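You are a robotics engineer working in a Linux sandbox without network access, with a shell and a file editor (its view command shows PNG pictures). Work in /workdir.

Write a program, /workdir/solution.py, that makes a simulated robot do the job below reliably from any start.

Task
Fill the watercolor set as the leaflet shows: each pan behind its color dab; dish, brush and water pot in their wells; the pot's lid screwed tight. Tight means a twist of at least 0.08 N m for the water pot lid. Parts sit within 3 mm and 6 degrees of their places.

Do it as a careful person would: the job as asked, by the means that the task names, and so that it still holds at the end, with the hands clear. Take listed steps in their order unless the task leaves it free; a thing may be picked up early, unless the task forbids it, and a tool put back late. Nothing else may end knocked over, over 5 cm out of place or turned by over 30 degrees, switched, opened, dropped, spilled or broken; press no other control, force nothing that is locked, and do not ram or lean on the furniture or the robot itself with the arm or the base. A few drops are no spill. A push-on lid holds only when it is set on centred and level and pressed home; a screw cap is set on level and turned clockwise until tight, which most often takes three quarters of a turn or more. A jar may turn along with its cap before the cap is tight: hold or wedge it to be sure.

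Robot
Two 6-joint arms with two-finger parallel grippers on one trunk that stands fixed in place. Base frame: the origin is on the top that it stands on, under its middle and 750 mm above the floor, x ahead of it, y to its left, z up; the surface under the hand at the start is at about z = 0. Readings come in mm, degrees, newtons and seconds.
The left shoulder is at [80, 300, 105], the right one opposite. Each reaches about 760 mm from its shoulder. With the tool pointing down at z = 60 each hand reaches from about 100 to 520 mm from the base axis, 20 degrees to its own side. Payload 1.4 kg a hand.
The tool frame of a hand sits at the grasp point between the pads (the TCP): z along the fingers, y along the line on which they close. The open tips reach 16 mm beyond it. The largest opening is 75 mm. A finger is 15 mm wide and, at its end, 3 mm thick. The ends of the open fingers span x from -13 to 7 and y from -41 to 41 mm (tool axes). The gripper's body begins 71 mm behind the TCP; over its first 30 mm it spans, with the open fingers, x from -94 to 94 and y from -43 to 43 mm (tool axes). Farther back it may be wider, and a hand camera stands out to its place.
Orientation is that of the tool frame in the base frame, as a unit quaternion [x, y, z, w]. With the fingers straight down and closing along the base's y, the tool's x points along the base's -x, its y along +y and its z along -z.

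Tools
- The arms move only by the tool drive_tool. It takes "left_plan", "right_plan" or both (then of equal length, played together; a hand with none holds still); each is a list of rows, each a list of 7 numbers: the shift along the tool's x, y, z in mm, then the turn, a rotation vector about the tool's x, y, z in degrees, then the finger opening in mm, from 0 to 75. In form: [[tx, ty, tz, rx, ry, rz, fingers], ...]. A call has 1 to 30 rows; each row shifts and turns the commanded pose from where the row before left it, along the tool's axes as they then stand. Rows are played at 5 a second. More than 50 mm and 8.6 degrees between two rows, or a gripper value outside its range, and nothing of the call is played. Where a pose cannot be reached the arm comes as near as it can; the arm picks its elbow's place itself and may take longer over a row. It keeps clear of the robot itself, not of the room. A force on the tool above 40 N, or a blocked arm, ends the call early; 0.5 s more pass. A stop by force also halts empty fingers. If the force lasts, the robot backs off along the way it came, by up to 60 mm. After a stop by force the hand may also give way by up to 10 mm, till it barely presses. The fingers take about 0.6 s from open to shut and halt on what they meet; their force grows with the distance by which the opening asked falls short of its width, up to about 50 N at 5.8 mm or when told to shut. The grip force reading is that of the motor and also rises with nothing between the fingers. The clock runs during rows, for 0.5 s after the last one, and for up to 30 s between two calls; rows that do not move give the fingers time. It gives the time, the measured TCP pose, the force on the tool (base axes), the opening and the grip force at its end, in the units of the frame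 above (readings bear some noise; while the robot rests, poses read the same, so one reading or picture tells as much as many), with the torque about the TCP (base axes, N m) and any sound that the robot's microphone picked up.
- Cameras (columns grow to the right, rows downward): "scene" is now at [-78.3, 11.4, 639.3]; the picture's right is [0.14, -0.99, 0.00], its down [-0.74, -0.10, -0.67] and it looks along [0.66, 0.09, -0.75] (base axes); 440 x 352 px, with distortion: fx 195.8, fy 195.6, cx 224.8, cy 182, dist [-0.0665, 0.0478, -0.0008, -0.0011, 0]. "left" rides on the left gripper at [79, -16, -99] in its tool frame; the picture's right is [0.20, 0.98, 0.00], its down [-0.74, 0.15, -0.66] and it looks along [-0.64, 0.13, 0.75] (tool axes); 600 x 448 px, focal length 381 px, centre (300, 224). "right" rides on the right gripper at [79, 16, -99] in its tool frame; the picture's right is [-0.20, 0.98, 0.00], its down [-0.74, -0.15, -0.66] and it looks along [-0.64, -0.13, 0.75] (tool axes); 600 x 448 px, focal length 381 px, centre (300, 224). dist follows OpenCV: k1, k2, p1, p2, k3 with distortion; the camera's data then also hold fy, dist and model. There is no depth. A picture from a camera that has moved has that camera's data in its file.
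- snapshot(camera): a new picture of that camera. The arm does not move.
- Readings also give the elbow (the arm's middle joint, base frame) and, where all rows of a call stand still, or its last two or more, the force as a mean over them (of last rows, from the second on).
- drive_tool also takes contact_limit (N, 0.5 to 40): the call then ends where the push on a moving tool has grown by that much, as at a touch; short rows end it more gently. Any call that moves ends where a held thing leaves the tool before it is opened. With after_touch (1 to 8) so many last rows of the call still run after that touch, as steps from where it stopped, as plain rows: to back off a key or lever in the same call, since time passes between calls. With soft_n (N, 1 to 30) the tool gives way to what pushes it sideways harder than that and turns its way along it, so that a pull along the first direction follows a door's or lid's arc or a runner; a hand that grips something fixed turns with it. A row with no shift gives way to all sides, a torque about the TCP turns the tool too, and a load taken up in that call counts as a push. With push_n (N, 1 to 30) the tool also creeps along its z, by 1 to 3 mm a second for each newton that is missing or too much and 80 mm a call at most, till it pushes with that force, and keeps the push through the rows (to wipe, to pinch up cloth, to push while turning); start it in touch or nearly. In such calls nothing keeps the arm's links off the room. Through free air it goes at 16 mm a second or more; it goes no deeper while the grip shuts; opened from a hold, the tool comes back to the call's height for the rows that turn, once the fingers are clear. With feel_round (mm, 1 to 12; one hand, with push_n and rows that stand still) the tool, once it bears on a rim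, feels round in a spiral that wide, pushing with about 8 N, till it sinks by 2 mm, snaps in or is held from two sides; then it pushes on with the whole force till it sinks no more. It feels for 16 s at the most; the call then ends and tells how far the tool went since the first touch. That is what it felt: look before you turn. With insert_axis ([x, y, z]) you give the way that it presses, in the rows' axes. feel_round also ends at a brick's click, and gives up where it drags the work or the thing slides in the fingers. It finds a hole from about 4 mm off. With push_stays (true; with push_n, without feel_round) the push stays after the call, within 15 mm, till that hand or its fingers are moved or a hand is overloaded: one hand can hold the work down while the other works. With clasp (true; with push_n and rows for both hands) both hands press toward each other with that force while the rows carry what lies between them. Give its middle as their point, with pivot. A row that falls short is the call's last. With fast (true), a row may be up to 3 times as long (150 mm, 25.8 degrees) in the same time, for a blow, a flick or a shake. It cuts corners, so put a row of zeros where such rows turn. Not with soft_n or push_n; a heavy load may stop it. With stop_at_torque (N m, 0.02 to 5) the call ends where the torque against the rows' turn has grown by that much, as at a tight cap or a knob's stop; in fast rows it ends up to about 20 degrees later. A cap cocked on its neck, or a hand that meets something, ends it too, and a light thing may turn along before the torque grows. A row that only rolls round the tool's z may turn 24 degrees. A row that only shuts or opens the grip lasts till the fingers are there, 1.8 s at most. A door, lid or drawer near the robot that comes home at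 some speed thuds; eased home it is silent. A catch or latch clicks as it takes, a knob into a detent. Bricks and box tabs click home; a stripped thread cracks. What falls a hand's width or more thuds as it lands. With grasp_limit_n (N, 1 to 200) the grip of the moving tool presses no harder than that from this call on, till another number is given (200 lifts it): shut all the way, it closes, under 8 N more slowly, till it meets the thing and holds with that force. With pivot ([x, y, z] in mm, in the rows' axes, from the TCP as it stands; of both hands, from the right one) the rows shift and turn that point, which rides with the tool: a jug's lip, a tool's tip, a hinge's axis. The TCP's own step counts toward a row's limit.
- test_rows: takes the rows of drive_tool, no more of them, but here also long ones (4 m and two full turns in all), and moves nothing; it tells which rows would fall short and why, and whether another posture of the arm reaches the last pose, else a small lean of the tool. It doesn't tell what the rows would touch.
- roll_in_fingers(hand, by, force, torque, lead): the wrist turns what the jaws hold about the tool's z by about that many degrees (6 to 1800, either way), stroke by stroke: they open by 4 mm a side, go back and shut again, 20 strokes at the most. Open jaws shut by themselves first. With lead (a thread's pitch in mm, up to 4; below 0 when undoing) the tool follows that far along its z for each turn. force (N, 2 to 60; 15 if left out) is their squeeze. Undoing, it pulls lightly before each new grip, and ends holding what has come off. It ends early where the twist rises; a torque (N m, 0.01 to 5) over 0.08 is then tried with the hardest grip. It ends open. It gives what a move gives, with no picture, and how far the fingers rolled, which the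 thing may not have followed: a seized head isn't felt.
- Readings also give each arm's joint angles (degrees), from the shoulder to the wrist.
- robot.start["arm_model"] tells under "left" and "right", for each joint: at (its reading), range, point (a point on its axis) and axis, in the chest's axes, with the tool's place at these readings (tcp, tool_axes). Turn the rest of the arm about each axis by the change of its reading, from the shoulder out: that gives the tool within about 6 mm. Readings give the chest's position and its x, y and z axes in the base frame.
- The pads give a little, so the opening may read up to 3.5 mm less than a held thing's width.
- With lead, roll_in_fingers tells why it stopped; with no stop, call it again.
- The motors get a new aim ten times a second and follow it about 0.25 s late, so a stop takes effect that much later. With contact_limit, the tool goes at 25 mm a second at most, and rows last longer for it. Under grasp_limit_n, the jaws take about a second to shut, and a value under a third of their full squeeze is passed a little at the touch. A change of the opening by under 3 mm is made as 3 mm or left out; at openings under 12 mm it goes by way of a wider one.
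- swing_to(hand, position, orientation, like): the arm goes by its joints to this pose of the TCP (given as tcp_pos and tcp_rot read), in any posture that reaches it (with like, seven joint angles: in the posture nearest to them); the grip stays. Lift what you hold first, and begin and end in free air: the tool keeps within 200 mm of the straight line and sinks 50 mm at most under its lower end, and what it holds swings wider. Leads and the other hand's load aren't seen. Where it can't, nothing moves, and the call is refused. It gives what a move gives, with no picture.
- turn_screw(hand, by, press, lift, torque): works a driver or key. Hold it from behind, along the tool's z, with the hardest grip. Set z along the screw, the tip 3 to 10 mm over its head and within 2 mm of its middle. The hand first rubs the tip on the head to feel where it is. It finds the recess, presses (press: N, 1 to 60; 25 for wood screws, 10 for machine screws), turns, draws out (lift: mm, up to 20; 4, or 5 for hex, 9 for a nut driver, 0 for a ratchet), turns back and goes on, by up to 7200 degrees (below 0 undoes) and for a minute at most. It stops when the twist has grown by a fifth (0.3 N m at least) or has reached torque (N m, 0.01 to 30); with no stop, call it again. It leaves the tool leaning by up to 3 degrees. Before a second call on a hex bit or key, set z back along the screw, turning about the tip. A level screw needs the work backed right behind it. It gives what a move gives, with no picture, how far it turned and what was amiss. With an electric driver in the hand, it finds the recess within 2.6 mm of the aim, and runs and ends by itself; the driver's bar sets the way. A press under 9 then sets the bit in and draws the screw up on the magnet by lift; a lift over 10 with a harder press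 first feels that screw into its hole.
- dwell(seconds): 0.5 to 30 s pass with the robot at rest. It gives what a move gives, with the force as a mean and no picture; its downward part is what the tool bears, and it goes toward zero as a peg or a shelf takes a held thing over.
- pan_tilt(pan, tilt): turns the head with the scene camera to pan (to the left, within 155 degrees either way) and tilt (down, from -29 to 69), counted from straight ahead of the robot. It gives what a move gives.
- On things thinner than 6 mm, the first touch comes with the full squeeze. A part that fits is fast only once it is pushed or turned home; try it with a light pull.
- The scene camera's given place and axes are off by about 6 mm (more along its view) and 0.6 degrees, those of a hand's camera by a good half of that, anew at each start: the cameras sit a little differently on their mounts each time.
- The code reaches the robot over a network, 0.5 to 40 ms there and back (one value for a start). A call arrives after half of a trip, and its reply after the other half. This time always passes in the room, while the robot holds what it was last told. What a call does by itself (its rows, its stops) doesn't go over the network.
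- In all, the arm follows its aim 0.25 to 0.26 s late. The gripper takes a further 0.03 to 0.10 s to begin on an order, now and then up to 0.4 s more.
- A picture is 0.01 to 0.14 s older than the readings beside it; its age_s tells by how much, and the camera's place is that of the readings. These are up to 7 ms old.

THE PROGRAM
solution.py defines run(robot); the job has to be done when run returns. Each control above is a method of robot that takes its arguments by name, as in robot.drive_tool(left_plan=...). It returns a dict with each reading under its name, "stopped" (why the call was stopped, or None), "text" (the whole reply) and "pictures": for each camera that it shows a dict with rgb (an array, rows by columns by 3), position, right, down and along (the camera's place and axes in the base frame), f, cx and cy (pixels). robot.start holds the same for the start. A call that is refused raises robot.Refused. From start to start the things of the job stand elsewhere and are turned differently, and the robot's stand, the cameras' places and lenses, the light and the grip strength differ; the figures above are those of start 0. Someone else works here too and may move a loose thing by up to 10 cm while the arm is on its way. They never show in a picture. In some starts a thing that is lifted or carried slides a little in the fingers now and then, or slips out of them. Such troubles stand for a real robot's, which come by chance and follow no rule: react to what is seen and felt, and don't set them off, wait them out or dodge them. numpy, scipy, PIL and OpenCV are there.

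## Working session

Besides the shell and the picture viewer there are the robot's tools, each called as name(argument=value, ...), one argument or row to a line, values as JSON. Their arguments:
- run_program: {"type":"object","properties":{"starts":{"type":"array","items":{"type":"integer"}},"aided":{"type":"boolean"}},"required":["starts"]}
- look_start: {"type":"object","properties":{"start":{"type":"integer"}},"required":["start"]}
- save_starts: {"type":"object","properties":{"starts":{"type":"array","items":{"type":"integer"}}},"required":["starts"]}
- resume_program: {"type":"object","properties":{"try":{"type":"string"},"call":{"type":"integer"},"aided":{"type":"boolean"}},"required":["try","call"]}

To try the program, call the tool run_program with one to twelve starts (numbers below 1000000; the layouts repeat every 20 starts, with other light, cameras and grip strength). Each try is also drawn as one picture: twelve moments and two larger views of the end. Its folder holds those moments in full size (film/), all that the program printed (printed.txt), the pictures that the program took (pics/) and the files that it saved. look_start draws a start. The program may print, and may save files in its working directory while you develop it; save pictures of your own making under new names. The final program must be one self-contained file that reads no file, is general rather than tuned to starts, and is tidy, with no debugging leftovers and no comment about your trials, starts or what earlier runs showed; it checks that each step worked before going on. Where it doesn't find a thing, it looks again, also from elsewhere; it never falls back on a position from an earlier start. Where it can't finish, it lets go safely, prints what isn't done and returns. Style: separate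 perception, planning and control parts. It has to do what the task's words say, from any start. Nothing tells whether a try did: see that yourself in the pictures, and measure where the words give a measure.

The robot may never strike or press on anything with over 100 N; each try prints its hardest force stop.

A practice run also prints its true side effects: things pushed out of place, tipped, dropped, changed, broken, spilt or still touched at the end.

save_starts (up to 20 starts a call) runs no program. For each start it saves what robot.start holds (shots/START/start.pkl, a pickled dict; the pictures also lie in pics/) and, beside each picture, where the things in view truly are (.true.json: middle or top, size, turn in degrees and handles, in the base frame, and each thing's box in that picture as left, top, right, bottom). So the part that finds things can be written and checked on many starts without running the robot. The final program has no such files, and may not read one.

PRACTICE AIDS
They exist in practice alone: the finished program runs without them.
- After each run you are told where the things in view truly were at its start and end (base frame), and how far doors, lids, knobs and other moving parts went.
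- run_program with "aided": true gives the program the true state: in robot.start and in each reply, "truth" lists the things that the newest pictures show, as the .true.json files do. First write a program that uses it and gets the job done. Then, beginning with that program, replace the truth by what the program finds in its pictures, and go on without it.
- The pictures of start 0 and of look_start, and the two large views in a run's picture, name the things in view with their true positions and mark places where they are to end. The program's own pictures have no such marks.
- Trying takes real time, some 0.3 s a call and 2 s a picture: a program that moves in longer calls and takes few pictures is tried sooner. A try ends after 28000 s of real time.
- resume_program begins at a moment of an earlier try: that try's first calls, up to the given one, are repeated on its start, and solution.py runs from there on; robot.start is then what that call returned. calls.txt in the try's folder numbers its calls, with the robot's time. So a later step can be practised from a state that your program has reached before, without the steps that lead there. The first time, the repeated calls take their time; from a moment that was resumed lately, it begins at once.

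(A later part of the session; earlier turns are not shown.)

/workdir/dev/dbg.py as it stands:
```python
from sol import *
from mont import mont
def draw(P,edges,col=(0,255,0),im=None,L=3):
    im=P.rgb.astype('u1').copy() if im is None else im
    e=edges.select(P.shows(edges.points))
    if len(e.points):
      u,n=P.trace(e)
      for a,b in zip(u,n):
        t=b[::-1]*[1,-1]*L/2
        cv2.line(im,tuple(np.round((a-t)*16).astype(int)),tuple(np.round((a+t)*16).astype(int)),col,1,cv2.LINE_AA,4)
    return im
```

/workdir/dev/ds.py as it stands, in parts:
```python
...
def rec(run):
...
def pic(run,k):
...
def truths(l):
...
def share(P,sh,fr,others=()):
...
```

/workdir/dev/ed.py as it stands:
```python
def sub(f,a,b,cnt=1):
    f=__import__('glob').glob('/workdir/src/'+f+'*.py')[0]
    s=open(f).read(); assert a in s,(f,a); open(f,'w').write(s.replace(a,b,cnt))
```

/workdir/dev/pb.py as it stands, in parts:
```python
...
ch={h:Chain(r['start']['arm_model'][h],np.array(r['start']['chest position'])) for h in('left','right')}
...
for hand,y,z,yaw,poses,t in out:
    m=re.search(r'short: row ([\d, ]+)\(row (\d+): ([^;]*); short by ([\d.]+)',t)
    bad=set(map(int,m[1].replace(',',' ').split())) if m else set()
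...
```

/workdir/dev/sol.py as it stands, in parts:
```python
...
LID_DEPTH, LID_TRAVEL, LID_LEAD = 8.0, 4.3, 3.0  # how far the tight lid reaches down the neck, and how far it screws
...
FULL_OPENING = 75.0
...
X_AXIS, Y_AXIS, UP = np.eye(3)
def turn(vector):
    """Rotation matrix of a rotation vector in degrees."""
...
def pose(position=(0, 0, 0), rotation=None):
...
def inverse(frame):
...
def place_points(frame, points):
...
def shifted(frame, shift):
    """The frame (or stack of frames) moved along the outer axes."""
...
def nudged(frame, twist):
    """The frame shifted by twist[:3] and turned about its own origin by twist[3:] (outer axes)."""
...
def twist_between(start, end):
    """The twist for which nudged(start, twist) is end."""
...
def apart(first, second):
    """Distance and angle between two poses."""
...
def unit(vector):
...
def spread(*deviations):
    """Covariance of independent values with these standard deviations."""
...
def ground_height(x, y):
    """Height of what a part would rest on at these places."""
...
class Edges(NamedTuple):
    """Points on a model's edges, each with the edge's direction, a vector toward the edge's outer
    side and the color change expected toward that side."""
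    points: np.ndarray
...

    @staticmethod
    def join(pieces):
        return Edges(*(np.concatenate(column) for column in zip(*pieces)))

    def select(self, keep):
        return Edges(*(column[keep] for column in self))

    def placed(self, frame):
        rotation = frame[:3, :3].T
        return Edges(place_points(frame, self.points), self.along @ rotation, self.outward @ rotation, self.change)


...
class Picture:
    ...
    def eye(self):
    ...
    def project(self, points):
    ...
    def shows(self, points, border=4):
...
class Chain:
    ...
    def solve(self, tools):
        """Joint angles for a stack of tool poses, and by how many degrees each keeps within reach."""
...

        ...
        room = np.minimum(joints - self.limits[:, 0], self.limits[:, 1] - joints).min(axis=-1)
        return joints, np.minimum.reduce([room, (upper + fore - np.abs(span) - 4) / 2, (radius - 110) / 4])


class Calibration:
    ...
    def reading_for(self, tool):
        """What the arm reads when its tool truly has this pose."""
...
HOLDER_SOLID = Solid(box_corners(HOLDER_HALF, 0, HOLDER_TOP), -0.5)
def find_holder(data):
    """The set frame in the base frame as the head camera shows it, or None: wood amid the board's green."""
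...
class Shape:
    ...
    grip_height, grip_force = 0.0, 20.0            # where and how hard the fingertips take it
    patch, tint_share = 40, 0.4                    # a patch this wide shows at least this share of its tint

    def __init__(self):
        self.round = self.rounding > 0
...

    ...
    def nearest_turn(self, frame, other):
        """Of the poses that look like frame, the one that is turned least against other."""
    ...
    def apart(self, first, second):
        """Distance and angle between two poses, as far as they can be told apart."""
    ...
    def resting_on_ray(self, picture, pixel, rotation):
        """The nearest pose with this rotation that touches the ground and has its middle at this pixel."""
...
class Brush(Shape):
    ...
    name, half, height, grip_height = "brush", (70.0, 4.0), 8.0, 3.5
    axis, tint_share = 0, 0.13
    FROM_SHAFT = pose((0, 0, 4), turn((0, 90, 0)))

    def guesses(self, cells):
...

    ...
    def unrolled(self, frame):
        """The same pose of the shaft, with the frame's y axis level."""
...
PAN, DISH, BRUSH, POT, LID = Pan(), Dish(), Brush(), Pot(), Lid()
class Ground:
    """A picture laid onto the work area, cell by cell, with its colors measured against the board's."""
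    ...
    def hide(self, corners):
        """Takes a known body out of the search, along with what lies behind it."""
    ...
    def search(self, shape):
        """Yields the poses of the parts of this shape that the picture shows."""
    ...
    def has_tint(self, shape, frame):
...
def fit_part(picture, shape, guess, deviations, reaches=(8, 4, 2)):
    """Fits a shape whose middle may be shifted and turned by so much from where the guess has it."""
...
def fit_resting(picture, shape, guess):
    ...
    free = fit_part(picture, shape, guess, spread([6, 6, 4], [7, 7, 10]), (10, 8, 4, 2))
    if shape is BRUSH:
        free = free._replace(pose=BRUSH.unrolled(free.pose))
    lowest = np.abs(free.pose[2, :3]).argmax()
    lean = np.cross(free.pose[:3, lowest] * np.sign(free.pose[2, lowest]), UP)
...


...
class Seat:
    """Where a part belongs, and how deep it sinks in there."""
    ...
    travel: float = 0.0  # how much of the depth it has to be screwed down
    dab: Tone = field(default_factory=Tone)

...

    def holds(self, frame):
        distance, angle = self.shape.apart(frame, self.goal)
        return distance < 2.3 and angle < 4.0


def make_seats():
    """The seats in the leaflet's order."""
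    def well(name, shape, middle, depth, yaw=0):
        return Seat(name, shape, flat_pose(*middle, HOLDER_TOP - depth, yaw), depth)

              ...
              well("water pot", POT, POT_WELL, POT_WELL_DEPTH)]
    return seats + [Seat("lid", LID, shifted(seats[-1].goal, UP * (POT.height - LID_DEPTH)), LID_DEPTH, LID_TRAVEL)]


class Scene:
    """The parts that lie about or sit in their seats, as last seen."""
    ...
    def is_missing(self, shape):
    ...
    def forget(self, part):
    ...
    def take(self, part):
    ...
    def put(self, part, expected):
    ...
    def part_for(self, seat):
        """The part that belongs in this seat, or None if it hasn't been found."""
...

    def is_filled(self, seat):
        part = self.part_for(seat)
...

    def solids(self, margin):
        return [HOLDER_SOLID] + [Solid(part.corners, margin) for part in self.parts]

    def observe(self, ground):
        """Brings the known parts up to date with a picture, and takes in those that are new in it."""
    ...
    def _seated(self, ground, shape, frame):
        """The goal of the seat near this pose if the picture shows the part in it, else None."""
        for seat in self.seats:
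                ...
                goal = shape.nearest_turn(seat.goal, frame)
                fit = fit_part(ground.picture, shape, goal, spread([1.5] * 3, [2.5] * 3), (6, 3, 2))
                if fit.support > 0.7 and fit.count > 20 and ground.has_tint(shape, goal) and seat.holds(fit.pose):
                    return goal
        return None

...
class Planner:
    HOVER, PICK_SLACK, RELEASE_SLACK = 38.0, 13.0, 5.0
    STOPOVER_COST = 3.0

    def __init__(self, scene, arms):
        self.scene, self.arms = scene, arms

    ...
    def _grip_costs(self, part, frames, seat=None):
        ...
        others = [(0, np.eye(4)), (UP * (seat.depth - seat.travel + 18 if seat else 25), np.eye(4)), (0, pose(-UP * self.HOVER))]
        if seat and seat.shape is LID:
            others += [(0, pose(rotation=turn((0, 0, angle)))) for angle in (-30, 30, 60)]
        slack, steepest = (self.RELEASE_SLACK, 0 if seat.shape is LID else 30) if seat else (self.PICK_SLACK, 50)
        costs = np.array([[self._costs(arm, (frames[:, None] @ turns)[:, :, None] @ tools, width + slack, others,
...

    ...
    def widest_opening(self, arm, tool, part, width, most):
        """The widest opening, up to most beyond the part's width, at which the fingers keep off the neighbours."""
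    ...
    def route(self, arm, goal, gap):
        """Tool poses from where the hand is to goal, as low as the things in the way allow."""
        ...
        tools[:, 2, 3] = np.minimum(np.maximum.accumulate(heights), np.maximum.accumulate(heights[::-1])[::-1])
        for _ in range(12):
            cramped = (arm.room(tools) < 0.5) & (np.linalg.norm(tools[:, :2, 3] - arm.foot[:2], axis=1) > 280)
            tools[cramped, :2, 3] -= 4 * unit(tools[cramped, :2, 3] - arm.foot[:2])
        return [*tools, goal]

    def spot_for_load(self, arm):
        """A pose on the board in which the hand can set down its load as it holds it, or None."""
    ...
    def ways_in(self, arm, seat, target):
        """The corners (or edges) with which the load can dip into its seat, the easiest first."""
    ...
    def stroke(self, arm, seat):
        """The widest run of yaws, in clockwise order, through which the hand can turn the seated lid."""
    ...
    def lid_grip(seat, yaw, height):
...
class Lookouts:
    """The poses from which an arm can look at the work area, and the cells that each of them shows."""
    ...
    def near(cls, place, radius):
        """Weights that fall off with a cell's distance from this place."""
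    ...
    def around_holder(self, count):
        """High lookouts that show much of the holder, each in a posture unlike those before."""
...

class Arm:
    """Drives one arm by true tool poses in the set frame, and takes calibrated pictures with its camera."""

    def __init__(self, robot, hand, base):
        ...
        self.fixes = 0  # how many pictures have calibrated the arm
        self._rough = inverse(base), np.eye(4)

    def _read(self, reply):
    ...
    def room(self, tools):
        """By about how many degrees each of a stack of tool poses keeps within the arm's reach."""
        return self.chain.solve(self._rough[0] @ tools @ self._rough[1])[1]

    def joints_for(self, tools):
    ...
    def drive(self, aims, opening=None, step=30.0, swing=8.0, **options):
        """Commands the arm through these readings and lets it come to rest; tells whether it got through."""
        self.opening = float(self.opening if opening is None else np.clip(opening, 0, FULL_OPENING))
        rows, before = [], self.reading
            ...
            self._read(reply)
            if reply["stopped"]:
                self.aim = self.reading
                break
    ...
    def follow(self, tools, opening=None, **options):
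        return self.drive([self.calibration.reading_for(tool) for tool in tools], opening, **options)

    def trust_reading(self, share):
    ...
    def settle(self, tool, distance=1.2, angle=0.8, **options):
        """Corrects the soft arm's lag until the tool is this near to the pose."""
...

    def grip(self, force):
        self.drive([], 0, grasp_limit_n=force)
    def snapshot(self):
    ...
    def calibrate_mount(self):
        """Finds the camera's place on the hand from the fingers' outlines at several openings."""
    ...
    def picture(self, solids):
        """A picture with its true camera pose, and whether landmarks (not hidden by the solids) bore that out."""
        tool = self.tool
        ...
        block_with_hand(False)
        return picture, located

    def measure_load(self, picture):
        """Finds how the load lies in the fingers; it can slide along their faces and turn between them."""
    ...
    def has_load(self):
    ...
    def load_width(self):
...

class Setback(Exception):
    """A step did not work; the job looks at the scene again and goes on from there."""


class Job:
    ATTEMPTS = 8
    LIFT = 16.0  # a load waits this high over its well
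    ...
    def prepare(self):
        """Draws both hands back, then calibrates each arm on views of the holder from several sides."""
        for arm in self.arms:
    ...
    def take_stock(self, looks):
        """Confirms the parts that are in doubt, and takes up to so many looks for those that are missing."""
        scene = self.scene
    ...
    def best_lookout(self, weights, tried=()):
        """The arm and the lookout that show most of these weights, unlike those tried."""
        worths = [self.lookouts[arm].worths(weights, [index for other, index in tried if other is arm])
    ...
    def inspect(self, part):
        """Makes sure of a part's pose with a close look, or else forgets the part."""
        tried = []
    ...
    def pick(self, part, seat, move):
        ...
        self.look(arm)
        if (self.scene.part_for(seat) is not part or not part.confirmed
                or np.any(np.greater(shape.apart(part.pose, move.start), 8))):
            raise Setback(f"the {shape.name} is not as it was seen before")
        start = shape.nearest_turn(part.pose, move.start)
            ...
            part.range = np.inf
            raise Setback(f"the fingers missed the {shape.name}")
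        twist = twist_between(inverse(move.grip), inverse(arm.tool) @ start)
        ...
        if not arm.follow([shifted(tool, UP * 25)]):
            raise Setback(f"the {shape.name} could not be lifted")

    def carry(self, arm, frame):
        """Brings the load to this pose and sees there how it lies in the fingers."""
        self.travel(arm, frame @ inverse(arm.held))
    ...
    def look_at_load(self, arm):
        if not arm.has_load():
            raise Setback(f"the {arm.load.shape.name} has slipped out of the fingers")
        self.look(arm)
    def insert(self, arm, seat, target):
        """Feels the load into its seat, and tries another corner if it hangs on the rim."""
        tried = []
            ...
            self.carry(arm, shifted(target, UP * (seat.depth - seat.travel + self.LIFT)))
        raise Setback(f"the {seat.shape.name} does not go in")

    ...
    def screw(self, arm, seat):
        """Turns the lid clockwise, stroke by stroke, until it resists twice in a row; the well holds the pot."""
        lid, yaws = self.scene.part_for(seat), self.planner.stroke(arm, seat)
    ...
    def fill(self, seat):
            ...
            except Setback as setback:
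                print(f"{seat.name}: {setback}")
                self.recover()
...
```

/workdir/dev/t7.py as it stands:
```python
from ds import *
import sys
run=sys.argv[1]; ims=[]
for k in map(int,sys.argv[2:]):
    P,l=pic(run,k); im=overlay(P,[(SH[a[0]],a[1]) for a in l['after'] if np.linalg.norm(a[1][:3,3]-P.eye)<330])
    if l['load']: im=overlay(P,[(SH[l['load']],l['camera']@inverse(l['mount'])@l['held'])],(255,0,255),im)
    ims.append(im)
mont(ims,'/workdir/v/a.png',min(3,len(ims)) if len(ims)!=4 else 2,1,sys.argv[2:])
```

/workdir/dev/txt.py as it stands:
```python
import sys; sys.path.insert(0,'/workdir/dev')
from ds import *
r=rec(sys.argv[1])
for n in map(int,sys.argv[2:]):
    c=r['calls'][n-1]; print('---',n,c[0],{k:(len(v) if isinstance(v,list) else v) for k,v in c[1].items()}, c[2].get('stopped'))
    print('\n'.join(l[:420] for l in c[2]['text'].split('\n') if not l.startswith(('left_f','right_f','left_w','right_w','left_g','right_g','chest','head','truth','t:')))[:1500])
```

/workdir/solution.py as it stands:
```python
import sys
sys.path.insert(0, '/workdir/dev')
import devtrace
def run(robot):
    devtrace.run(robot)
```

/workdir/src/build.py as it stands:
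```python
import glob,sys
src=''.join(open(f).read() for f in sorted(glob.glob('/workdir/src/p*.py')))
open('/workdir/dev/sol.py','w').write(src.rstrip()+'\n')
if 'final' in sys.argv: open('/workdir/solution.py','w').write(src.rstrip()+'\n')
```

```bash
cd /workdir/dev; cat > pb3.py <<'E'
from pb import *
for hand,y,z,yaw,poses,t in out:
    if hand=='left' and z in(25,) and y>=-100:
        m=re.search(r'short: row ([\d, ]+)\(row (\d+): ([^;]*); short by ([\d.]+)',t)
        bad=set(map(int,m[1].replace(',',' ').split())) if m else set()
        q,room=ch[hand].solve(np.array(poses))
        print(f'{y:4d} {yaw:4d}',''.join(('X' if k+1 in bad else '.') if room[k]>0 else ('x' if k+1 in bad else ',') for k in range(29)))
E
python3 pb3.py
```

```text
-100  -90 ....................XXXXXXXXX
-100  -45 .......................XXXXXX
-100    0 ..................XXXXXXXXXXX
-100   45 .............................
-100   90 ....................XXXXXXXXX
 -50  -90 ...........XXXXXXXXXXXXXXXXXX
 -50  -45 ...............XXXXXXXXXXXXXX
 -50    0 ..................XXXXXXXXXXX
 -50   45 ..............XXXXXXXXXXXXXXX
 -50   90 ................XXXXXXXXXXXxx
   0  -90 ...........XXXXXXXXXXXXXXXXXX
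   0  -45 .............XXXXXXXXXXXXXXXX
   0    0 ..............XXXXXXXXXXXXXXX
   0   45 ..............XXXXXXXXXXXXXXX
   0   90 .................XXXXXXXXxxxx
  50  -90 .............XXXXXXXXXXXXXXXX
  50  -45 ............XXXXXXXXXXXXXXXXX
  50    0 ...............XXXXXXXXXXXXXX
  50   45 ................XXXXXXXXXXXXX
  50   90 ..............XXXXXXXXXxxxxxx
 100  -90 ...............XXXXXXXXXXXXXX
 100  -45 ..............XXXXXXXXXXXXXXX
 100    0 .................XXXXXXXXXXXX
 100   45 ....................XXXXXXXXX
 100   90 .....................xxxxxxxx
 150  -90 ............XXXXXXXXXXXXXXXXX
 150  -45 ..............XXXXXXXXXXXXXXX
 150    0 .........................XXXX
 150   45 ...............XXXXXXXXXXXXXX
 150   90 ............XXXXXXXxxxxxxxxxx
 200  -90 ........XXXXXXXXXXXXXXXXXXXXX
 200  -45 ..........XXXXXXXXXXXXXXXXXXX
 200    0 ......XXXXXXXXXXXXXXXXXXXXXXX
 200   45 ............XXXXXxxxxxxxxxxxx
 200   90 ..........XXXxxxxxxxxxxxxxxxx
 250  -90 .......XXXxxxxxxxxxxxXXXXXXXX
 250  -45 ........XXXXXxxxxxxxxxxXXXXXX
 250    0 ....XXXXXXXXXxxxxxxxxxxxxxxxX
 250   45 ..........XXxxxxxxxxxxxxxxxxx
 250   90 .......XXXxxxxxxxxxxxxxxxxxxx
 300  -90 .......XXxxxxxxxxxxxxxxxxxXXX
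 300  -45 .......XXXXxxxxxxxxxxxxxxxxxx
 300    0 ....XXXXXXXXxxxxxxxxxxxxxxxxx
 300   45 .........XXxxxxxxxxxxxxxxxxxx
 300   90 ......XXXxxxxxxxxxxxxxxxxxxxx
```

View /workdir/runs/011_start2/film/09_754s.png

```text
The path /workdir/runs/011_start2/film/09_754s.png does not exist. Please provide a valid path.
```

```bash
cd /workdir/dev; sed -n 411,426p ../runs/011_start2/log.txt | cut -c1-170; python3 t7.py 011_start1 109 110 111 114
```

```text
[393   687s] RECOVER the fingers missed the dish
[393   687s] FILL brush
[394   688s]    follow 9 err [-25.2 -66.7   3.2  -2.1   1.7  40.1] F [ 0.8  2.8 -0.8] gap 57.2
[395   688s] look left pic95 at [-164.8 -306.2  128.2] sup 0.95 n 177 corr [ 0.4  0.5  0.   0.  -0.   0.1] cpu 2.0 parts 16
[395   688s]      upd dish [-139.  -307.6   14.5] y-175 t14 ERR[-0.3  0.4  0.5] dy0.0 tt15 r231
[395   688s] PLAN brush: left w8.0 brush [124.5   0.6  22.9] y-90 t0 ERR[ 0.2  0.6 -0.1] dy-0.2 tt15 tilt 0->0 rest None cpu 0.0
[397   694s]    follow 25 err [-286.5 -208.4   19.7  -10.2   -8.3   75.8] F [-0.7  0.9  0.2] gap 33.1
[398   694s] look left pic96 at [-163.1 -207.4   94.6] sup 0.92 n 148 corr [-1.1 -0.1  0.1  0.1  0.  -0.1] cpu 3.6 parts 16
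[398   694s] RECOVER the brush is not as it was seen before
[399   699s]    follow 17 err [-224.5 -244.     1.6   -5.    -0.6   -3.2] F [-0.5  2.  -0.8] gap 30.2
[400   699s] look left pic97 at [-120.9 -324.4  126.7] sup 0.96 n 186 corr [-1.4 -0.4  0.1  0.   0.1 -0.2] cpu 0.5 parts 16
[402   704s]    follow 23 err [ -30.2 -120.5   -0.4   -1.5   -3.3   -5.6] F [0.4 0.5 0.4] gap 30.2
[403   704s] look left pic98 at [ 40.6 -80.2  99.9] sup 0.95 n 176 corr [ 0.9  0.3  0.3 -0.  -0.   0. ] cpu 0.5 parts 16
[404   708s]    follow 9 err [ -29.9 -113.3   -3.5   -1.7   -3.8   -5.6] F [-0.7 -1.6  0.1] gap 30.2
[405   708s] look left pic99 at [-30.3 -73.9  96.5] sup 0.96 n 243 corr [-0.4 -0.6  0.   0.   0.  -0.2] cpu 0.6 parts 16
[405   708s] FILL water pot
```

View /workdir/v/a.png

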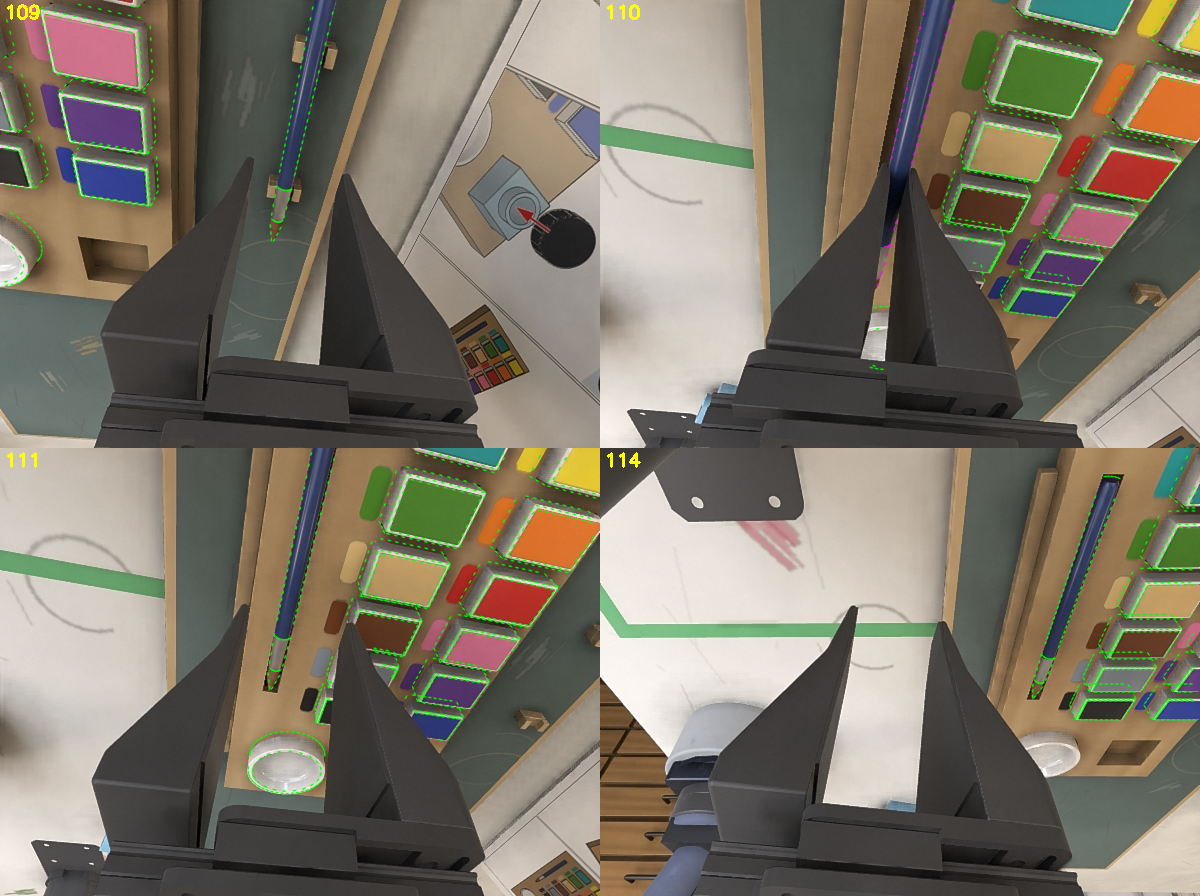

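```bash
cd /workdir/dev; cat > t8.py <<'E'
from ds import *
seat=make_seats()[13]
for run in ['007_start0','011_start0','011_start1']:
    r=rec(run); n=0
    for l in r['looks']:
        tr=[t for t in truths(l) if t[0] is BRUSH]
        if not tr or l['load']=='brush': continue
        m=place_points(tr[0][1],BRUSH.middle)
        if np.linalg.norm(m-[-52,40,29])>6: continue
        if np.linalg.norm(l['camera'][:3,3]-m)>260: continue
        P,_=pic(run,l['pic']); P.blockers.append(HOLDER_SOLID)
        sh=share(P,BRUSH,seat.goal)
        if sh<0.6: continue
        n+=1
        if n>14: break
        a=fit_part(P,BRUSH,seat.goal,spread([1.5]*3,[2.5]*3),(6,3,2))
        b=fit_part(P,BRUSH,seat.goal,spread([0.6,4,0.5],[0.5,0.5,0.4]),(10,6,3,2))
        f=lambda a:f'{place_points(a.pose,BRUSH.middle)-[-51.9,40,29.3]} s{a.support:.2f} n{a.count} sd{a.information[1,1]**-.5:.2f}'
        print(run,l['pic'],'true',m-[-51.9,40,29.3],f'r{np.linalg.norm(P.eye-m):.0f} sh{sh:.2f} |',f(a),'|',f(b))
E
python3 t8.py
```

```text
007_start0 707 true [ 0.2  2.  -0.3] r213 sh0.79 | [ 0.78  0.92 -0.34] s0.92 n22 sd0.12 | [0.76 1.42 0.02] s0.89 n33 sd0.13
007_start0 708 true [ 0.2  2.  -0.3] r213 sh0.81 | [ 0.84  1.05 -0.26] s0.85 n27 sd0.13 | [0.78 1.11 0.07] s0.83 n32 sd0.15
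007_start0 709 true [ 0.2  2.  -0.3] r213 sh0.81 | [ 0.91  1.27 -0.32] s0.84 n26 sd0.13 | [0.86 1.35 0.04] s0.90 n31 sd0.13
007_start0 710 true [ 0.2  2.  -0.3] r213 sh0.80 | [ 0.76  0.79 -0.33] s0.90 n22 sd0.14 | [0.74 1.23 0.03] s0.86 n31 sd0.15
007_start0 711 true [ 0.2  2.  -0.3] r231 sh0.95 | [ 1.22  1.15 -0.42] s0.95 n35 sd0.15 | [0.98 1.74 0.14] s0.93 n38 sd0.14
007_start0 712 true [ 0.2  2.  -0.3] r195 sh0.96 | [ 0.48  1.7  -0.01] s0.94 n43 sd0.06 | [ 0.5   1.75 -0.15] s0.93 n44 sd0.06
007_start0 713 true [ 0.2  2.  -0.3] r237 sh0.79 | [ 0.22  1.65 -0.24] s0.97 n34 sd0.08 | [ 0.26  1.6  -0.29] s0.97 n34 sd0.08
007_start0 719 true [ 0.2  2.  -0.3] r212 sh0.65 | [-0.73  0.92 -0.29] s0.88 n18 sd0.12 | [-0.68  1.19  0.09] s0.84 n26 sd0.13
007_start0 729 true [ 0.2  2.  -0.3] r210 sh0.72 | [ 0.76  1.75 -0.12] s0.99 n33 sd0.06 | [ 0.66  1.83 -0.  ] s0.99 n33 sd0.06
007_start0 752 true [ 0.2  2.  -0.3] r254 sh0.83 | [-0.13  0.49 -0.49] s0.88 n26 sd0.23 | [-0.11  1.85 -0.06] s0.94 n34 sd0.26
007_start0 755 true [ 0.2  2.  -0.3] r226 sh0.74 | [-0.12  1.53  1.14] s0.93 n38 sd0.07 | [0.4  1.78 0.47] s0.95 n36 sd0.08
011_start0 104 true [ 0.2 -4.   0.7] r218 sh0.81 | [-0.1  -2.55  1.63] s0.80 n56 sd0.10 | [ 0.33 -3.53  0.14] s0.94 n37 sd0.10
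011_start0 106 true [ 0.2 -4.   0.7] r216 sh1.00 | [ 0.15 -0.62  0.63] s0.76 n42 sd0.36 | [ 0.41 -3.59  0.24] s0.94 n40 sd0.09
011_start1 111 true [-0.8 -1.  -0.3] r180 sh0.79 | [ 0.35 -0.63  0.69] s0.61 n55 sd0.14 | [ 0.45 -0.63  0.04] s0.88 n36 sd0.16
011_start1 113 true [-0.8 -1.  -0.3] r230 sh1.00 | [-0.04 -0.55  0.73] s0.92 n41 sd0.15 | [ 0.28 -0.9   0.11] s0.92 n41 sd0.15
011_start1 114 true [-0.8 -1.  -0.3] r229 sh1.00 | [-0.07 -0.48  0.69] s0.93 n41 sd0.15 | [ 0.24 -0.86  0.11] s0.92 n41 sd0.15
011_start1 127 true [-0.8 -1.  -0.3] r204 sh0.87 | [ 0.13 -0.7   0.38] s0.92 n39 sd0.09 | [ 0.25 -1.15  0.17] s0.89 n41 sd0.09
011_start1 138 true [-0.8 -1.  -0.3] r235 sh0.98 | [ 0.58 -0.77 -0.3 ] s0.87 n45 sd0.15 | [ 0.47 -1.28  0.08] s0.87 n46 sd0.15
011_start1 139 true [-0.8 -1.  -0.3] r221 sh0.98 | [ 0.54 -1.07 -0.36] s0.83 n46 sd0.12 | [ 0.43 -1.43 -0.  ] s0.82 n47 sd0.12
011_start1 140 true [-0.8 -1.  -0.3] r213 sh0.98 | [ 0.53 -0.82 -0.24] s0.78 n46 sd0.11 | [ 0.35 -1.14  0.02] s0.77 n46 sd0.10
011_start1 142 true [-0.8 -1.  -0.3] r205 sh0.87 | [ 0.17 -0.79  0.23] s0.93 n39 sd0.08 | [ 0.21 -1.21  0.17] s0.91 n41 sd0.09
011_start1 143 true [-0.8 -1.  -0.3] r209 sh0.93 | [-0.07 -1.25 -0.01] s0.90 n43 sd0.07 | [-0.03 -1.25 -0.05] s0.90 n43 sd0.07
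011_start1 144 true [-0.8 -1.  -0.3] r217 sh0.72 | [ 0.09 -0.83 -0.2 ] s0.90 n33 sd0.10 | [-0.01 -1.14 -0.15] s0.91 n32 sd0.10
```

```bash
cd /workdir/dev; python3 txt.py 011_start1 443 444 | grep -E "^---|right"
```

```text
--- 443 drive_tool {'right_plan': 1} None
right_tcp_pos: [325.5, 15.7, 79.3]
right_tcp_rot: [-0.162, 0.987, -0.001, -0.019]
right_mean force: [-0.02, 0.24, -0.09]
right_joint angles: [46.6, 45.3, 0.0, 52.3, 84.2, 88.7, 27.8]
right_elbow: [203.0, -148.8, 290.9]
right joints allow a turn about the tool's z of: [90.0, -150.0]
--- 444 drive_tool {'right_plan': 3} None
right_tcp_pos: [324.9, 14.6, 95.1]
right_tcp_rot: [-0.162, 0.987, -0.001, -0.019]
right_joint angles: [46.5, 45.7, 0.0, 48.0, 88.2, 88.7, 27.8]
right_elbow: [203.9, -147.9, 289.0]
right hand out of reach, approached as far as the arm can: row 2 (row 2: joint 4 at its end (1 is at the shoulder); short by 23.0 mm and 0.0 degrees)
right joints allow a turn about the tool's z of: [90.0, -10.0]
```

```bash
cd /workdir/dev; cat > /tmp/e1.py <<'E'
from ed import sub
# ---- reach
sub('p2','''        return joints, np.minimum.reduce([room, (upper + fore - np.abs(span) - 4) / 2, (radius - 110) / 4])
''','''        return joints, np.minimum.reduce([room, (upper + fore - np.abs(span) - 4) / 2, (radius - 110) / 4,
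                                          self._keeps_off(tools) / 3])

    def _keeps_off(self, tools):
        """How far the hand keeps off the arm's own foot, the trunk and the other arm's foot."""
        checks = (((79, 0, -99), self.foot[:2], 86), ((0, 0, -110), (0, 0), 130),
                  (self.wrist_in_tool, self.foot[:2] * (1, -1), 135))
        return np.min([np.linalg.norm((tools @ np.r_[point, 1])[..., :2] - column, axis=-1) - least
                       for point, column, least in checks], axis=0)
''')
sub('p7','''class Arm:
''','''class Setback(Exception):
    """A step did not work; the job looks at the scene again and goes on from there."""


class Arm:
''')
sub('p8','''class Setback(Exception):
    """A step did not work; the job looks at the scene again and goes on from there."""


''','')
sub('p7','''        self._rough = inverse(base), np.eye(4)
''','''        self.barred = []  # tool poses that have not worked
        self._rough = inverse(base), np.eye(4)
        self._fell_short = False
''')
sub('p7','''        return self.chain.solve(self._rough[0] @ tools @ self._rough[1])[1]
''','''        room = self.chain.solve(self._rough[0] @ tools @ self._rough[1])[1]
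        for pose_ in self.barred:
            distances = np.linalg.norm(tools[..., :3, 3] - pose_[:3, 3], axis=-1)
            chords = np.linalg.norm(tools[..., :3, :3] - pose_[:3, :3], axis=(-2, -1))
            room = np.minimum(room, distances / 2 + 25 * chords - 8)
        return room

    def within_reach(self, tools):
        """These tool poses, each shifted and tilted a little where that brings it within reach."""
        tools, steps = np.array(tools), np.diag([4, 4, 0, 1.5, 1.5, 0])
        for _ in range(15):
            for index in np.flatnonzero(self.room(tools) < 1):
                options = np.array([nudged(tools[index], step) for step in (*steps, *-steps)])
                tools[index] = options[self.room(options).argmax()]
        return tools
'''.replace('pose_','barred'))
sub('p7','''float(self.opening if opening is None else np.clip(opening, 0, FULL_OPENING))''','''float(np.clip(self.opening if opening is None else opening, 0, FULL_OPENING))''')
sub('p7','''            if reply["stopped"]:
                self.aim''','''            self._fell_short = "out of reach" in reply["text"]
            if reply["stopped"] or self._fell_short:
                self.aim''')
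sub('p7','''        return self.drive([self.calibration.reading_for(tool) for tool in tools], opening, **options)
''','''        """Moves the tool through these true poses; tells whether nothing stopped it."""
        free = self.drive([self.calibration.reading_for(tool) for tool in tools], opening, **options)
        if self._fell_short and np.any(np.greater(apart(self.tool, tools[-1]), 4)):
            self.barred.append(tools[-1])
            raise Setback(f"the {self.hand} arm cannot reach there")
        return free
''')
sub('p7','''and whether landmarks (not hidden by the solids) bore that out."""''','''and whether that agrees with the landmarks not hidden by the solids."""''')
sub('p7','''        return picture, located
''','''        return picture, located or (self.fixes > 2 and (fit.count < 40 or fit.support > 0.55))
''')
sub('p6','''        for _ in range(12):
            cramped = (arm.room(tools) < 0.5) & (np.linalg.norm(tools[:, :2, 3] - arm.foot[:2], axis=1) > 280)
            tools[cramped, :2, 3] -= 4 * unit(tools[cramped, :2, 3] - arm.foot[:2])
        return [*tools, goal]
''','''        return arm.within_reach([*tools, goal])
''')
# ---- brush
sub('p4','''    patch, tint_share = 40, 0.4                    # a patch this wide shows at least this share of its tint
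''','''    patch, tint_share = 40, 0.4                    # a patch this wide shows at least this share of its tint
    play = spread([1.5] * 3, [2.5] * 3)            # how far it may lie off when it is about in its seat
''')
sub('p4','''    axis, tint_share = 0, 0.13
''','''    axis, tint_share = 0, 0.13
    play = spread([0.6, 4, 0.5], [0.5] * 3)
''')
sub('p4','''    if shape is BRUSH:
        free = free._replace(pose=BRUSH.unrolled(free.pose))
''','''    if shape is BRUSH:  # so thin that a picture hardly tells its distance
        frame = BRUSH.unrolled(free.pose)
        pixel = picture.project(place_points(frame, shape.middle))
        free = free._replace(pose=shape.resting_on_ray(picture, pixel, frame[:3, :3]))
''')
sub('p5','''        """The goal of the seat near this pose if the picture shows the part in it, else None."""''',
 '''        """The part's pose if the picture shows it in the seat near this pose, else None."""''')
sub('p5','''                fit = fit_part(ground.picture, shape, goal, spread([1.5] * 3, [2.5] * 3), (6, 3, 2))
                if fit.support > 0.7 and fit.count > 20 and ground.has_tint(shape, goal) and seat.holds(fit.pose):
                    return goal
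''','''                fit = fit_part(ground.picture, shape, goal, shape.play, (10, 6, 3, 2)[shape is not BRUSH:])
                if fit.support > 0.7 and fit.count > 20 and ground.has_tint(shape, goal):
                    if seat.holds(fit.pose):
                        return goal
                    if shape is BRUSH:
                        return fit.pose
''')
sub('p5','''        return distance < 2.3 and angle < 4.0
''','''        return distance < 2.3 and angle < 4.0

    def bears(self, frame):
        """Whether a part with this pose rests on the seat, be it screwed down or not."""
        offset = place_points(frame, self.shape.middle) - place_points(self.landing, self.shape.middle)
        return np.hypot(*offset[:2]) < 3 and -self.travel - 3 < offset[2] < 2.5 and self.shape.apart(frame, self.goal)[1] < 6
''')
sub('p5','''    def solids(self, margin):''','''    def in_the_way(self, seat, part):
        """Another part that lies on the seat, or None."""
        middle, reach = seat.goal[:3, 3], np.abs(seat.goal[:2, :2] @ seat.shape.half) + 1
        for other in self.parts:
            points = np.vstack([other.corners + share * (other.middle - other.corners) for share in (0.15, 0.5, 1)])
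            if other is not part and ((np.abs(points - middle)[:, :2] < reach).all(axis=1) & (points[:, 2] > middle[2])).any():
                if not any(self.is_filled(own) and self.part_for(own) is other for own in self.seats):
                    return other
        return None

    def solids(self, margin):''')
sub('p6','''    @staticmethod
    def entry(''','''    @staticmethod
    def brush_entry(target):
        """Poses of the brush on its way into its slot: the handle's end dips in and slides against the slot's
        end. The fingers are wider than the slot, so the brush falls the last bit."""
        end = BRUSH.half[0] * X_AXIS
        return [target @ pose((-push, 0, height) - end, turn((0, -lean, 0))) @ pose(end)
                for push, height, lean in ((-2.5, 10, 3.7), (-2.5, 1, 3.7), (4, 1, 3.7), (2.5, 0.3, 1.2))]

    @staticmethod
    def entry(''')
E
python3 /tmp/e1.py; cat > ../src/p8_job.py <<'E'

# ======================================================================================
# Control: the job
# ======================================================================================

class Job:
    ROUNDS, ATTEMPTS = 3, 8
    LIFT = 16.0  # a load waits this high over its well
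    TIGHT = 0.22  # N m

    def __init__(self, robot, base):
        self.scene = Scene()
        self.arms = [Arm(robot, hand, base) for hand in ("left", "right")]
        self.planner = Planner(self.scene, self.arms)
        self.lookouts = {}
        self.busy = None  # the arm that is not parked
        self.unseen = Lookouts.LIKELIHOOD.copy()
        self.lid_tight = False

    # ---- moving and looking

    def park(self):
        if self.busy:
            self.travel(self.busy, self.busy.parking, Lookouts.GAP)

    def travel(self, arm, tool, opening=None):
        if arm is not self.busy:
            self.park()
            self.busy = arm
        if not arm.follow(self.planner.route(arm, tool, opening or arm.gap), opening):
            arm.barred.append(tool)
            raise Setback(f"the {arm.hand} arm was stopped on its way")

    def look(self, arm):
        picture, usable = arm.picture(self.scene.solids(1.5))
        if not usable:
            return
        ground = Ground(picture, arm.board_color)
        arm.board_color = ground.board_color
        if arm.load:
            arm.measure_load(picture)
            ground.hide(place_points(picture.camera @ inverse(arm.mount) @ arm.held, arm.load.shape.corners))
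        self.scene.observe(ground)

    def visit(self, arm, index):
        lookouts = self.lookouts[arm]
        self.unseen[lookouts.shows[index]] *= 0.05
        try:
            self.travel(arm, lookouts.tools[index], Lookouts.GAP)
        except Setback as setback:
            print(f"looking around: {setback}")
        self.look(self.busy)

    def prepare(self):
        """Draws both hands back, then calibrates each arm on views of the holder from several sides."""
        for arm in self.arms:
            arm.follow(arm.within_reach([shifted(arm.tool, -100 * X_AXIS)]))
            arm.calibrate_mount()
            arm.follow(self.planner.route(arm, arm.parking, arm.gap))
        for arm in self.arms:
            self.lookouts[arm] = Lookouts(arm, self.planner)
            for index in self.lookouts[arm].around_holder(10):
                self.visit(arm, index)
                if arm.fixes >= 5:
                    break
            self.lookouts[arm] = Lookouts(arm, self.planner)

    def take_stock(self, looks):
        """Confirms the parts that are in doubt, and takes up to so many looks for those that are missing."""
        scene = self.scene
        for step in range(looks + 16):
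            if scene.lost:
                self.unseen = Lookouts.LIKELIHOOD + 30 * sum(Lookouts.near(place, 70) for place in scene.lost)
                scene.lost.clear()
            doubtful = [part for part in scene.parts if not part.confirmed]
            if doubtful:
                self.inspect(min(doubtful, key=lambda part: np.linalg.norm(part.middle - self.busy.tool[:3, 3])))
            elif step < looks and any(scene.is_missing(seat.shape) for seat in scene.seats):
                self.visit(*self.best_lookout(self.unseen))
            else:
                return

    def best_lookout(self, weights, tried=()):
        """The arm and the lookout that show most of these weights, unlike those tried."""
        worths = [self.lookouts[arm].worths(weights, [index for other, index in tried if other is arm])
                  * (1 if arm is self.busy else 0.6) for arm in self.arms]
        side = np.argmax([worth.max() for worth in worths])
        return self.arms[side], worths[side].argmax()

    def inspect(self, part):
        """Makes sure of a part's pose with a close look, or else forgets the part."""
        tried = []
        for _ in range(3):
            weights = Lookouts.near(part.middle, 45 if part.shape is BRUSH else 20)
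            for other in self.scene.parts:
                weights += 0.15 * Lookouts.near(other.middle, 20) * (not other.confirmed)
            tried.append(self.best_lookout(weights, tried))
            self.visit(*tried[-1])
            if part.confirmed or part not in self.scene.parts:
                return
        self.scene.forget(part)

    # ---- handling

    def pick(self, part, seat, move):
        arm, shape = move.arm, part.shape
        opening = self.planner.widest_opening(arm, move.start @ move.grip, part, move.width, 25)
        self.travel(arm, move.start @ move.grip @ pose(-UP * Planner.HOVER), opening)
        part.range = np.inf
        self.look(arm)
        if (self.scene.part_for(seat) is not part or not part.confirmed
                or np.any(np.greater(shape.apart(part.pose, move.start), 8))):
            raise Setback(f"the {shape.name} is not as it was seen before")
        start = shape.nearest_turn(part.pose, move.start)
        tool = start @ move.grip
        part.range = np.inf
        arm.settle(tool @ pose(-UP * (shape.height - shape.grip_height + 10)), 2.0, 1.5)
        arm.settle(tool, contact_limit=12)
        arm.grip(shape.grip_force)
        if not -4.5 < arm.gap - move.width < 2.5:
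            arm.drive([], opening)
            arm.follow([tool @ pose(-UP * Planner.HOVER)])
            arm.barred.append(tool)
            raise Setback(f"the fingers missed the {shape.name}")
        twist = twist_between(inverse(move.grip), inverse(arm.tool) @ start)
        arm.load, arm.held = part, nudged(inverse(move.grip), twist * (1, 0, 1, 0, 1, 0))
        self.scene.take(part)
        if not arm.follow([shifted(tool, UP * 25)]):
            raise Setback(f"the {shape.name} could not be lifted")

    def carry(self, arm, frame):
        """Brings the load to this pose and sees there how it lies in the fingers."""
        self.travel(arm, frame @ inverse(arm.held))
        self.look_at_load(arm)

    def look_at_load(self, arm):
        if not arm.has_load():
            raise Setback(f"the {arm.load.shape.name} has slipped out of the fingers")
        self.look(arm)

    def insert(self, arm, seat, target):
        """Feels the load into its seat, and tries another corner if it hangs on the rim."""
        tried = []
        while ways := [signs for signs in self.planner.ways_in(arm, seat, target) if signs not in tried]:
            tried.append(ways[0])
            arm.ease_load(self.planner.entry(seat, target, ways[0]))
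            self.look_at_load(arm)
            distance, angle = seat.shape.apart(arm.load_pose, target)
            if distance < 2.0 and angle < 3.5:
                return
            arm.follow([shifted(arm.tool, UP * (seat.depth + 5))])
            self.carry(arm, shifted(target, UP * (seat.depth - seat.travel + self.LIFT)))
        raise Setback(f"the {seat.shape.name} does not go in")

    def lay(self, arm, target):
        """Brings the load over a free spot and lowers it there."""
        self.carry(arm, shifted(target, UP * self.LIFT))
        tool = target @ inverse(arm.held)
        arm.settle(shifted(tool, UP * 5))
        arm.settle(tool, contact_limit=12)

    def let_go(self, arm, expected):
        """Opens the fingers, takes the hand off the load and looks at what it has left."""
        part = arm.load
        arm.drive([], self.planner.widest_opening(arm, arm.tool, part, arm.load_width(), 13))
        arm.load = None
        self.scene.put(part, expected)
        self.draw_back(arm)

    def draw_back(self, arm):
        lifted = shifted(arm.tool, UP * 12)
        arm.follow(arm.within_reach([lifted, lifted @ pose(UP * (12 - Planner.HOVER))]))
        arm.drive([], arm.opening + 15)
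        self.look(arm)

    def transfer(self, part, seat, move):
        arm, target = move.arm, move.target
        self.pick(part, seat, move)
        if move.rest is not None:
            self.lay(arm, target)
        else:
            self.carry(arm, shifted(target, UP * (seat.depth - seat.travel + self.LIFT)))
            if seat.shape is BRUSH:
                arm.ease_load(self.planner.brush_entry(target))
            else:
                self.insert(arm, seat, target)
        self.let_go(arm, target if move.rest is None else move.rest)

    def set_aside(self, arm):
        """Puts the load on a free spot of the board, or else down to where it is."""
        spot = self.planner.spot_for_load(arm)
        if spot is None:
            spot = arm.load_pose
            spot[2, 3] -= max(min(z - ground_height(x, y) for x, y, z in place_points(spot, arm.load.shape.corners)), 0)
        arm.follow(arm.within_reach([shifted(arm.tool, UP * 15)]))
        self.lay(arm, spot)
        self.let_go(arm, arm.load_pose)

    def screw(self, lid, seat):
        """Turns the lid clockwise, stroke by stroke, until it resists twice in a row; the well holds the pot."""
        arm, yaws = max(((arm, self.planner.stroke(arm, seat)) for arm in self.arms),
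                        key=lambda option: len(option[1]) + 4 * (option[0] is self.busy))
        if len(yaws) < 5:
            raise Setback("no hand can turn the lid")
        self.travel(arm, Planner.lid_grip(seat, yaws[0], seat.travel + 20), Planner.LID_OPENING)
        self.look(arm)
        if lid not in self.scene.parts or not seat.bears(lid.pose):
            raise Setback("the lid is not on the pot")
        lid.pose, lid.range = shifted(seat.goal, UP * np.clip(lid.pose[2, 3] - seat.goal[2, 3], 0, seat.travel)), np.inf
        span = yaws[0] - yaws[-1]
        if self.lid_tight:  # tight, yet not down: it is cocked and has to be undone first
            for _ in range(1 + 500 // span):
                self.turn_lid(arm, lid, seat, yaws[::-1], 4 * self.TIGHT)
        self.lid_tight = resisted = False
        for _ in range(1200 // span):
            before = resisted
            turned, resisted = self.turn_lid(arm, lid, seat, yaws, self.TIGHT)
            if before and resisted and turned < 30:
                self.lid_tight = True
                break
        self.draw_back(arm)

    @staticmethod
    def turn_lid(arm, lid, seat, yaws, torque):
        """One stroke through these yaws; tells how far it went clockwise, and whether this torque ended it."""
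        height = lid.pose[2, 3] - seat.goal[2, 3]
        way_back = np.linspace(np.clip(arm.yaw, min(yaws), max(yaws)), yaws[0], 12)
        arm.follow([Planner.lid_grip(seat, yaw, height) for yaw in way_back], Planner.LID_OPENING)
        arm.settle(Planner.lid_grip(seat, yaws[0], height), 1.5, 1.5)
        arm.grip(LID.grip_force)
        held = abs(arm.gap - 2 * LID.half[1]) < 4
        heights = np.clip(height - (yaws[0] - np.array(yaws)) * LID_LEAD / 360, 0, seat.travel) - 1.5
        try:
            free = held and arm.follow([Planner.lid_grip(seat, *step) for step in zip(yaws, heights)], stop_at_torque=torque)
        finally:
            arm.drive([], Planner.LID_OPENING)
        if not held:
            raise Setback("the fingers missed the lid")
        turned = yaws[0] - arm.yaw
        lid.pose = shifted(seat.goal, UP * np.clip(height - turned * LID_LEAD / 360, 0, seat.travel))
        return turned, not free

    def recover(self):
        """Frees the hand after a setback: sets its load aside, or notes where it was lost."""
        arm = self.busy
        for _ in range(3):
            try:
                if arm.has_load():
                    self.set_aside(arm)
                return self.drop_load(arm)
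            except Setback as setback:
                print(f"freeing the hand: {setback}")
        self.drop_load(arm)

    def drop_load(self, arm):
        """Opens the fingers where they are; a load that was in them has to be found again."""
        if arm.load:
            arm.drive([], arm.load_width() + Planner.PICK_SLACK)
            self.scene.put(arm.load, arm.load_pose)
            self.scene.forget(arm.load)
            arm.load = None

    # ---- the order of work

    def is_done(self, seat):
        return self.scene.is_filled(seat) and (seat.shape is not LID or self.lid_tight)

    def undone(self):
        return [seat for seat in self.scene.seats if not self.is_done(seat)]

    def advance(self, seat, part):
        """Takes the next step toward having this part in its seat."""
        if seat.shape is LID and seat.bears(part.pose):
            return self.screw(part, seat)
        self.lid_tight &= seat.shape is not LID
        intruder = self.scene.in_the_way(seat, part)
        if intruder:
            part, seat = intruder, self.scene.seat_for(intruder)
        move = self.planner.move(part, seat, self.busy)
        if move is None:
            part.range = np.inf
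            for arm in self.arms:
                arm.barred.clear()
        elif intruder:
            self.pick(part, seat, move)
            self.set_aside(move.arm)
        else:
            self.transfer(part, seat, move)

    def fill(self, seat):
        for arm in self.arms:
            arm.barred.clear()
        for _ in range(self.ATTEMPTS):
            try:
                self.take_stock(30 if self.scene.lost or self.scene.is_missing(seat.shape) else 0)
                part = self.scene.part_for(seat)
                if part is None or self.is_done(seat) or (seat.base and not self.is_done(seat.base)):
                    return
                self.advance(seat, part)
            except Setback as setback:
                print(f"{seat.name}: {setback}")
                self.recover()

    def review(self):
        """Looks at every part once more; the pot cannot have moved under a lid that is in place."""
        for part in self.scene.parts:
            if part.shape is not POT:
                part.range = np.inf
        self.take_stock(0)

    def work(self):
        self.prepare()
        for _ in range(self.ROUNDS):
            for seat in self.undone():
                self.fill(seat)
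            self.review()
            if not self.undone():
                break
        self.park()


def survey(robot):
    """The set frame in the base frame, or None if the head doesn't see the holder whichever way it looks."""
    holder = find_holder(robot.start["pictures"]["scene"])
    for pan, tilt in ((0, 55), (25, 55), (-25, 55), (0, 40), (50, 55), (-50, 55)):
        if holder is None:
            robot.pan_tilt(pan=pan, tilt=tilt)
            holder = find_holder(robot.snapshot(camera="scene")["pictures"]["scene"])
    return holder


def run(robot):
    holder = survey(robot)
    if holder is None:
        print("Not done: the holder was not found.")
        return
    job = Job(robot, inverse(holder))
    try:
        job.work()
    except (Setback, robot.Refused) as trouble:
        print(f"Stopped: {trouble}")
        job.recover()
    names = [seat.name for seat in job.undone()]
    print(f"Not done: {', '.join(names)}." if names else "The set is filled and the lid is tight.")
E
cat > /tmp/e2.py <<'E'
from ed import sub
sub('p7','''    def grip(self, force):''','''    def ease_load(self, frames):
        """Brings the load exactly to the first of these poses, then slowly through the others."""
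        first, *others = np.array(frames) @ inverse(self.held)
        self.settle(first)
        self.follow(others, step=2.5, swing=3.0)

    def grip(self, force):''')
sub('p6','''    STOPOVER_COST = 3.0
''','''    STOPOVER_COST = 3.0
    LID_OPENING = 2 * LID.half[1] + 14
''')
sub('p6','''        if seat and seat.shape is LID:
            others += [(0, pose(rotation=turn((0, 0, angle)))) for angle in (-30, 30, 60)]
''','')
sub('p6','''(self.RELEASE_SLACK, 0 if seat.shape is LID else 30)''','''(self.RELEASE_SLACK, 20 if seat.shape is LID else 30)''')
sub('p5','''    dab: Tone = field''','''    base: "Seat" = None  # the seat that has to be filled first
    dab: Tone = field''')
sub('p5','''    return seats + [Seat("lid", LID, shifted(seats[-1].goal, UP * (POT.height - LID_DEPTH)), LID_DEPTH, LID_TRAVEL)]''',
'''    pot = seats[-1]
    return seats + [Seat("lid", LID, shifted(pot.goal, UP * (POT.height - LID_DEPTH)), LID_DEPTH, LID_TRAVEL, pot)]''')
sub('p5','''    def is_filled(self, seat):''','''    def seat_for(self, part):
        return max(self.seats, key=lambda seat: (self.part_for(seat) is part, seat.shape is part.shape))

    def is_filled(self, seat):''')
sub('p5','''            if other is not part and ((np.abs(points - middle)[:, :2] < reach).all(axis=1) & (points[:, 2] > middle[2])).any():
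                if not any(self.is_filled(own) and self.part_for(own) is other for own in self.seats):
                    return other
''','''            over = (np.abs(points - middle)[:, :2] < reach).all(axis=1) & (points[:, 2] > middle[2])
            if other is not part and over.any() and not self.seat_for(other).holds(other.pose):
                return other
''')
sub('p8','''        if (self.scene.part_for(seat) is not part or not part.confirmed
                or np.any(np.greater(shape.apart(part.pose, move.start), 8))):''','''        if (part not in self.scene.parts or not part.confirmed or self.scene.seat_for(part) is not seat
                or np.any(np.greater(shape.apart(part.pose, move.start), 8))):''')
E
python3 /tmp/e2.py; cd ..; python3 src/build.py; printf 'import sol\ndef main(robot): sol.run(robot)\n' > dev/cfg.py; cd dev; python3 -c "import sol"; cat t_fake.py | head -60
```

```text
# dry run with an ideal fake robot (no pictures) to catch exceptions in planning
import pickle,time,sys
from sol import *
s=pickle.load(open(f'/workdir/shots/{sys.argv[1]}/start.pkl','rb'))
class R:
    start=s
    class Refused(Exception): pass
job=Job(R,inverse(find_holder(s['pictures']['scene'])))
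np.set_printoptions(precision=1,suppress=True)
for arm in job.arms:
    t=time.time(); L=Lookouts(arm,job.planner); print(arm.hand,len(L.tools),time.time()-t,arm.parking[:3,3],arm.room(arm.parking),arm.room(arm._midway))
    for i in L.around_holder(6): print('  ',L.tools[i][:3,3],L.joints[i],(L.shows[i]&L.ON_HOLDER).sum())
    print(len(job.planner.route(arm,arm.parking,30)), 'cover',(L.shows.any(0)&(L.LIKELIHOOD==1)).sum(),(L.LIKELIHOOD==1).sum())Traceback (most recent call last):
  File "/tmp/e1.py", line 1, in <module>
    from ed import sub
ModuleNotFoundError: No module named 'ed'
Traceback (most recent call last):
  File "/tmp/e2.py", line 1, in <module>
    from ed import sub
ModuleNotFoundError: No module named 'ed'
```

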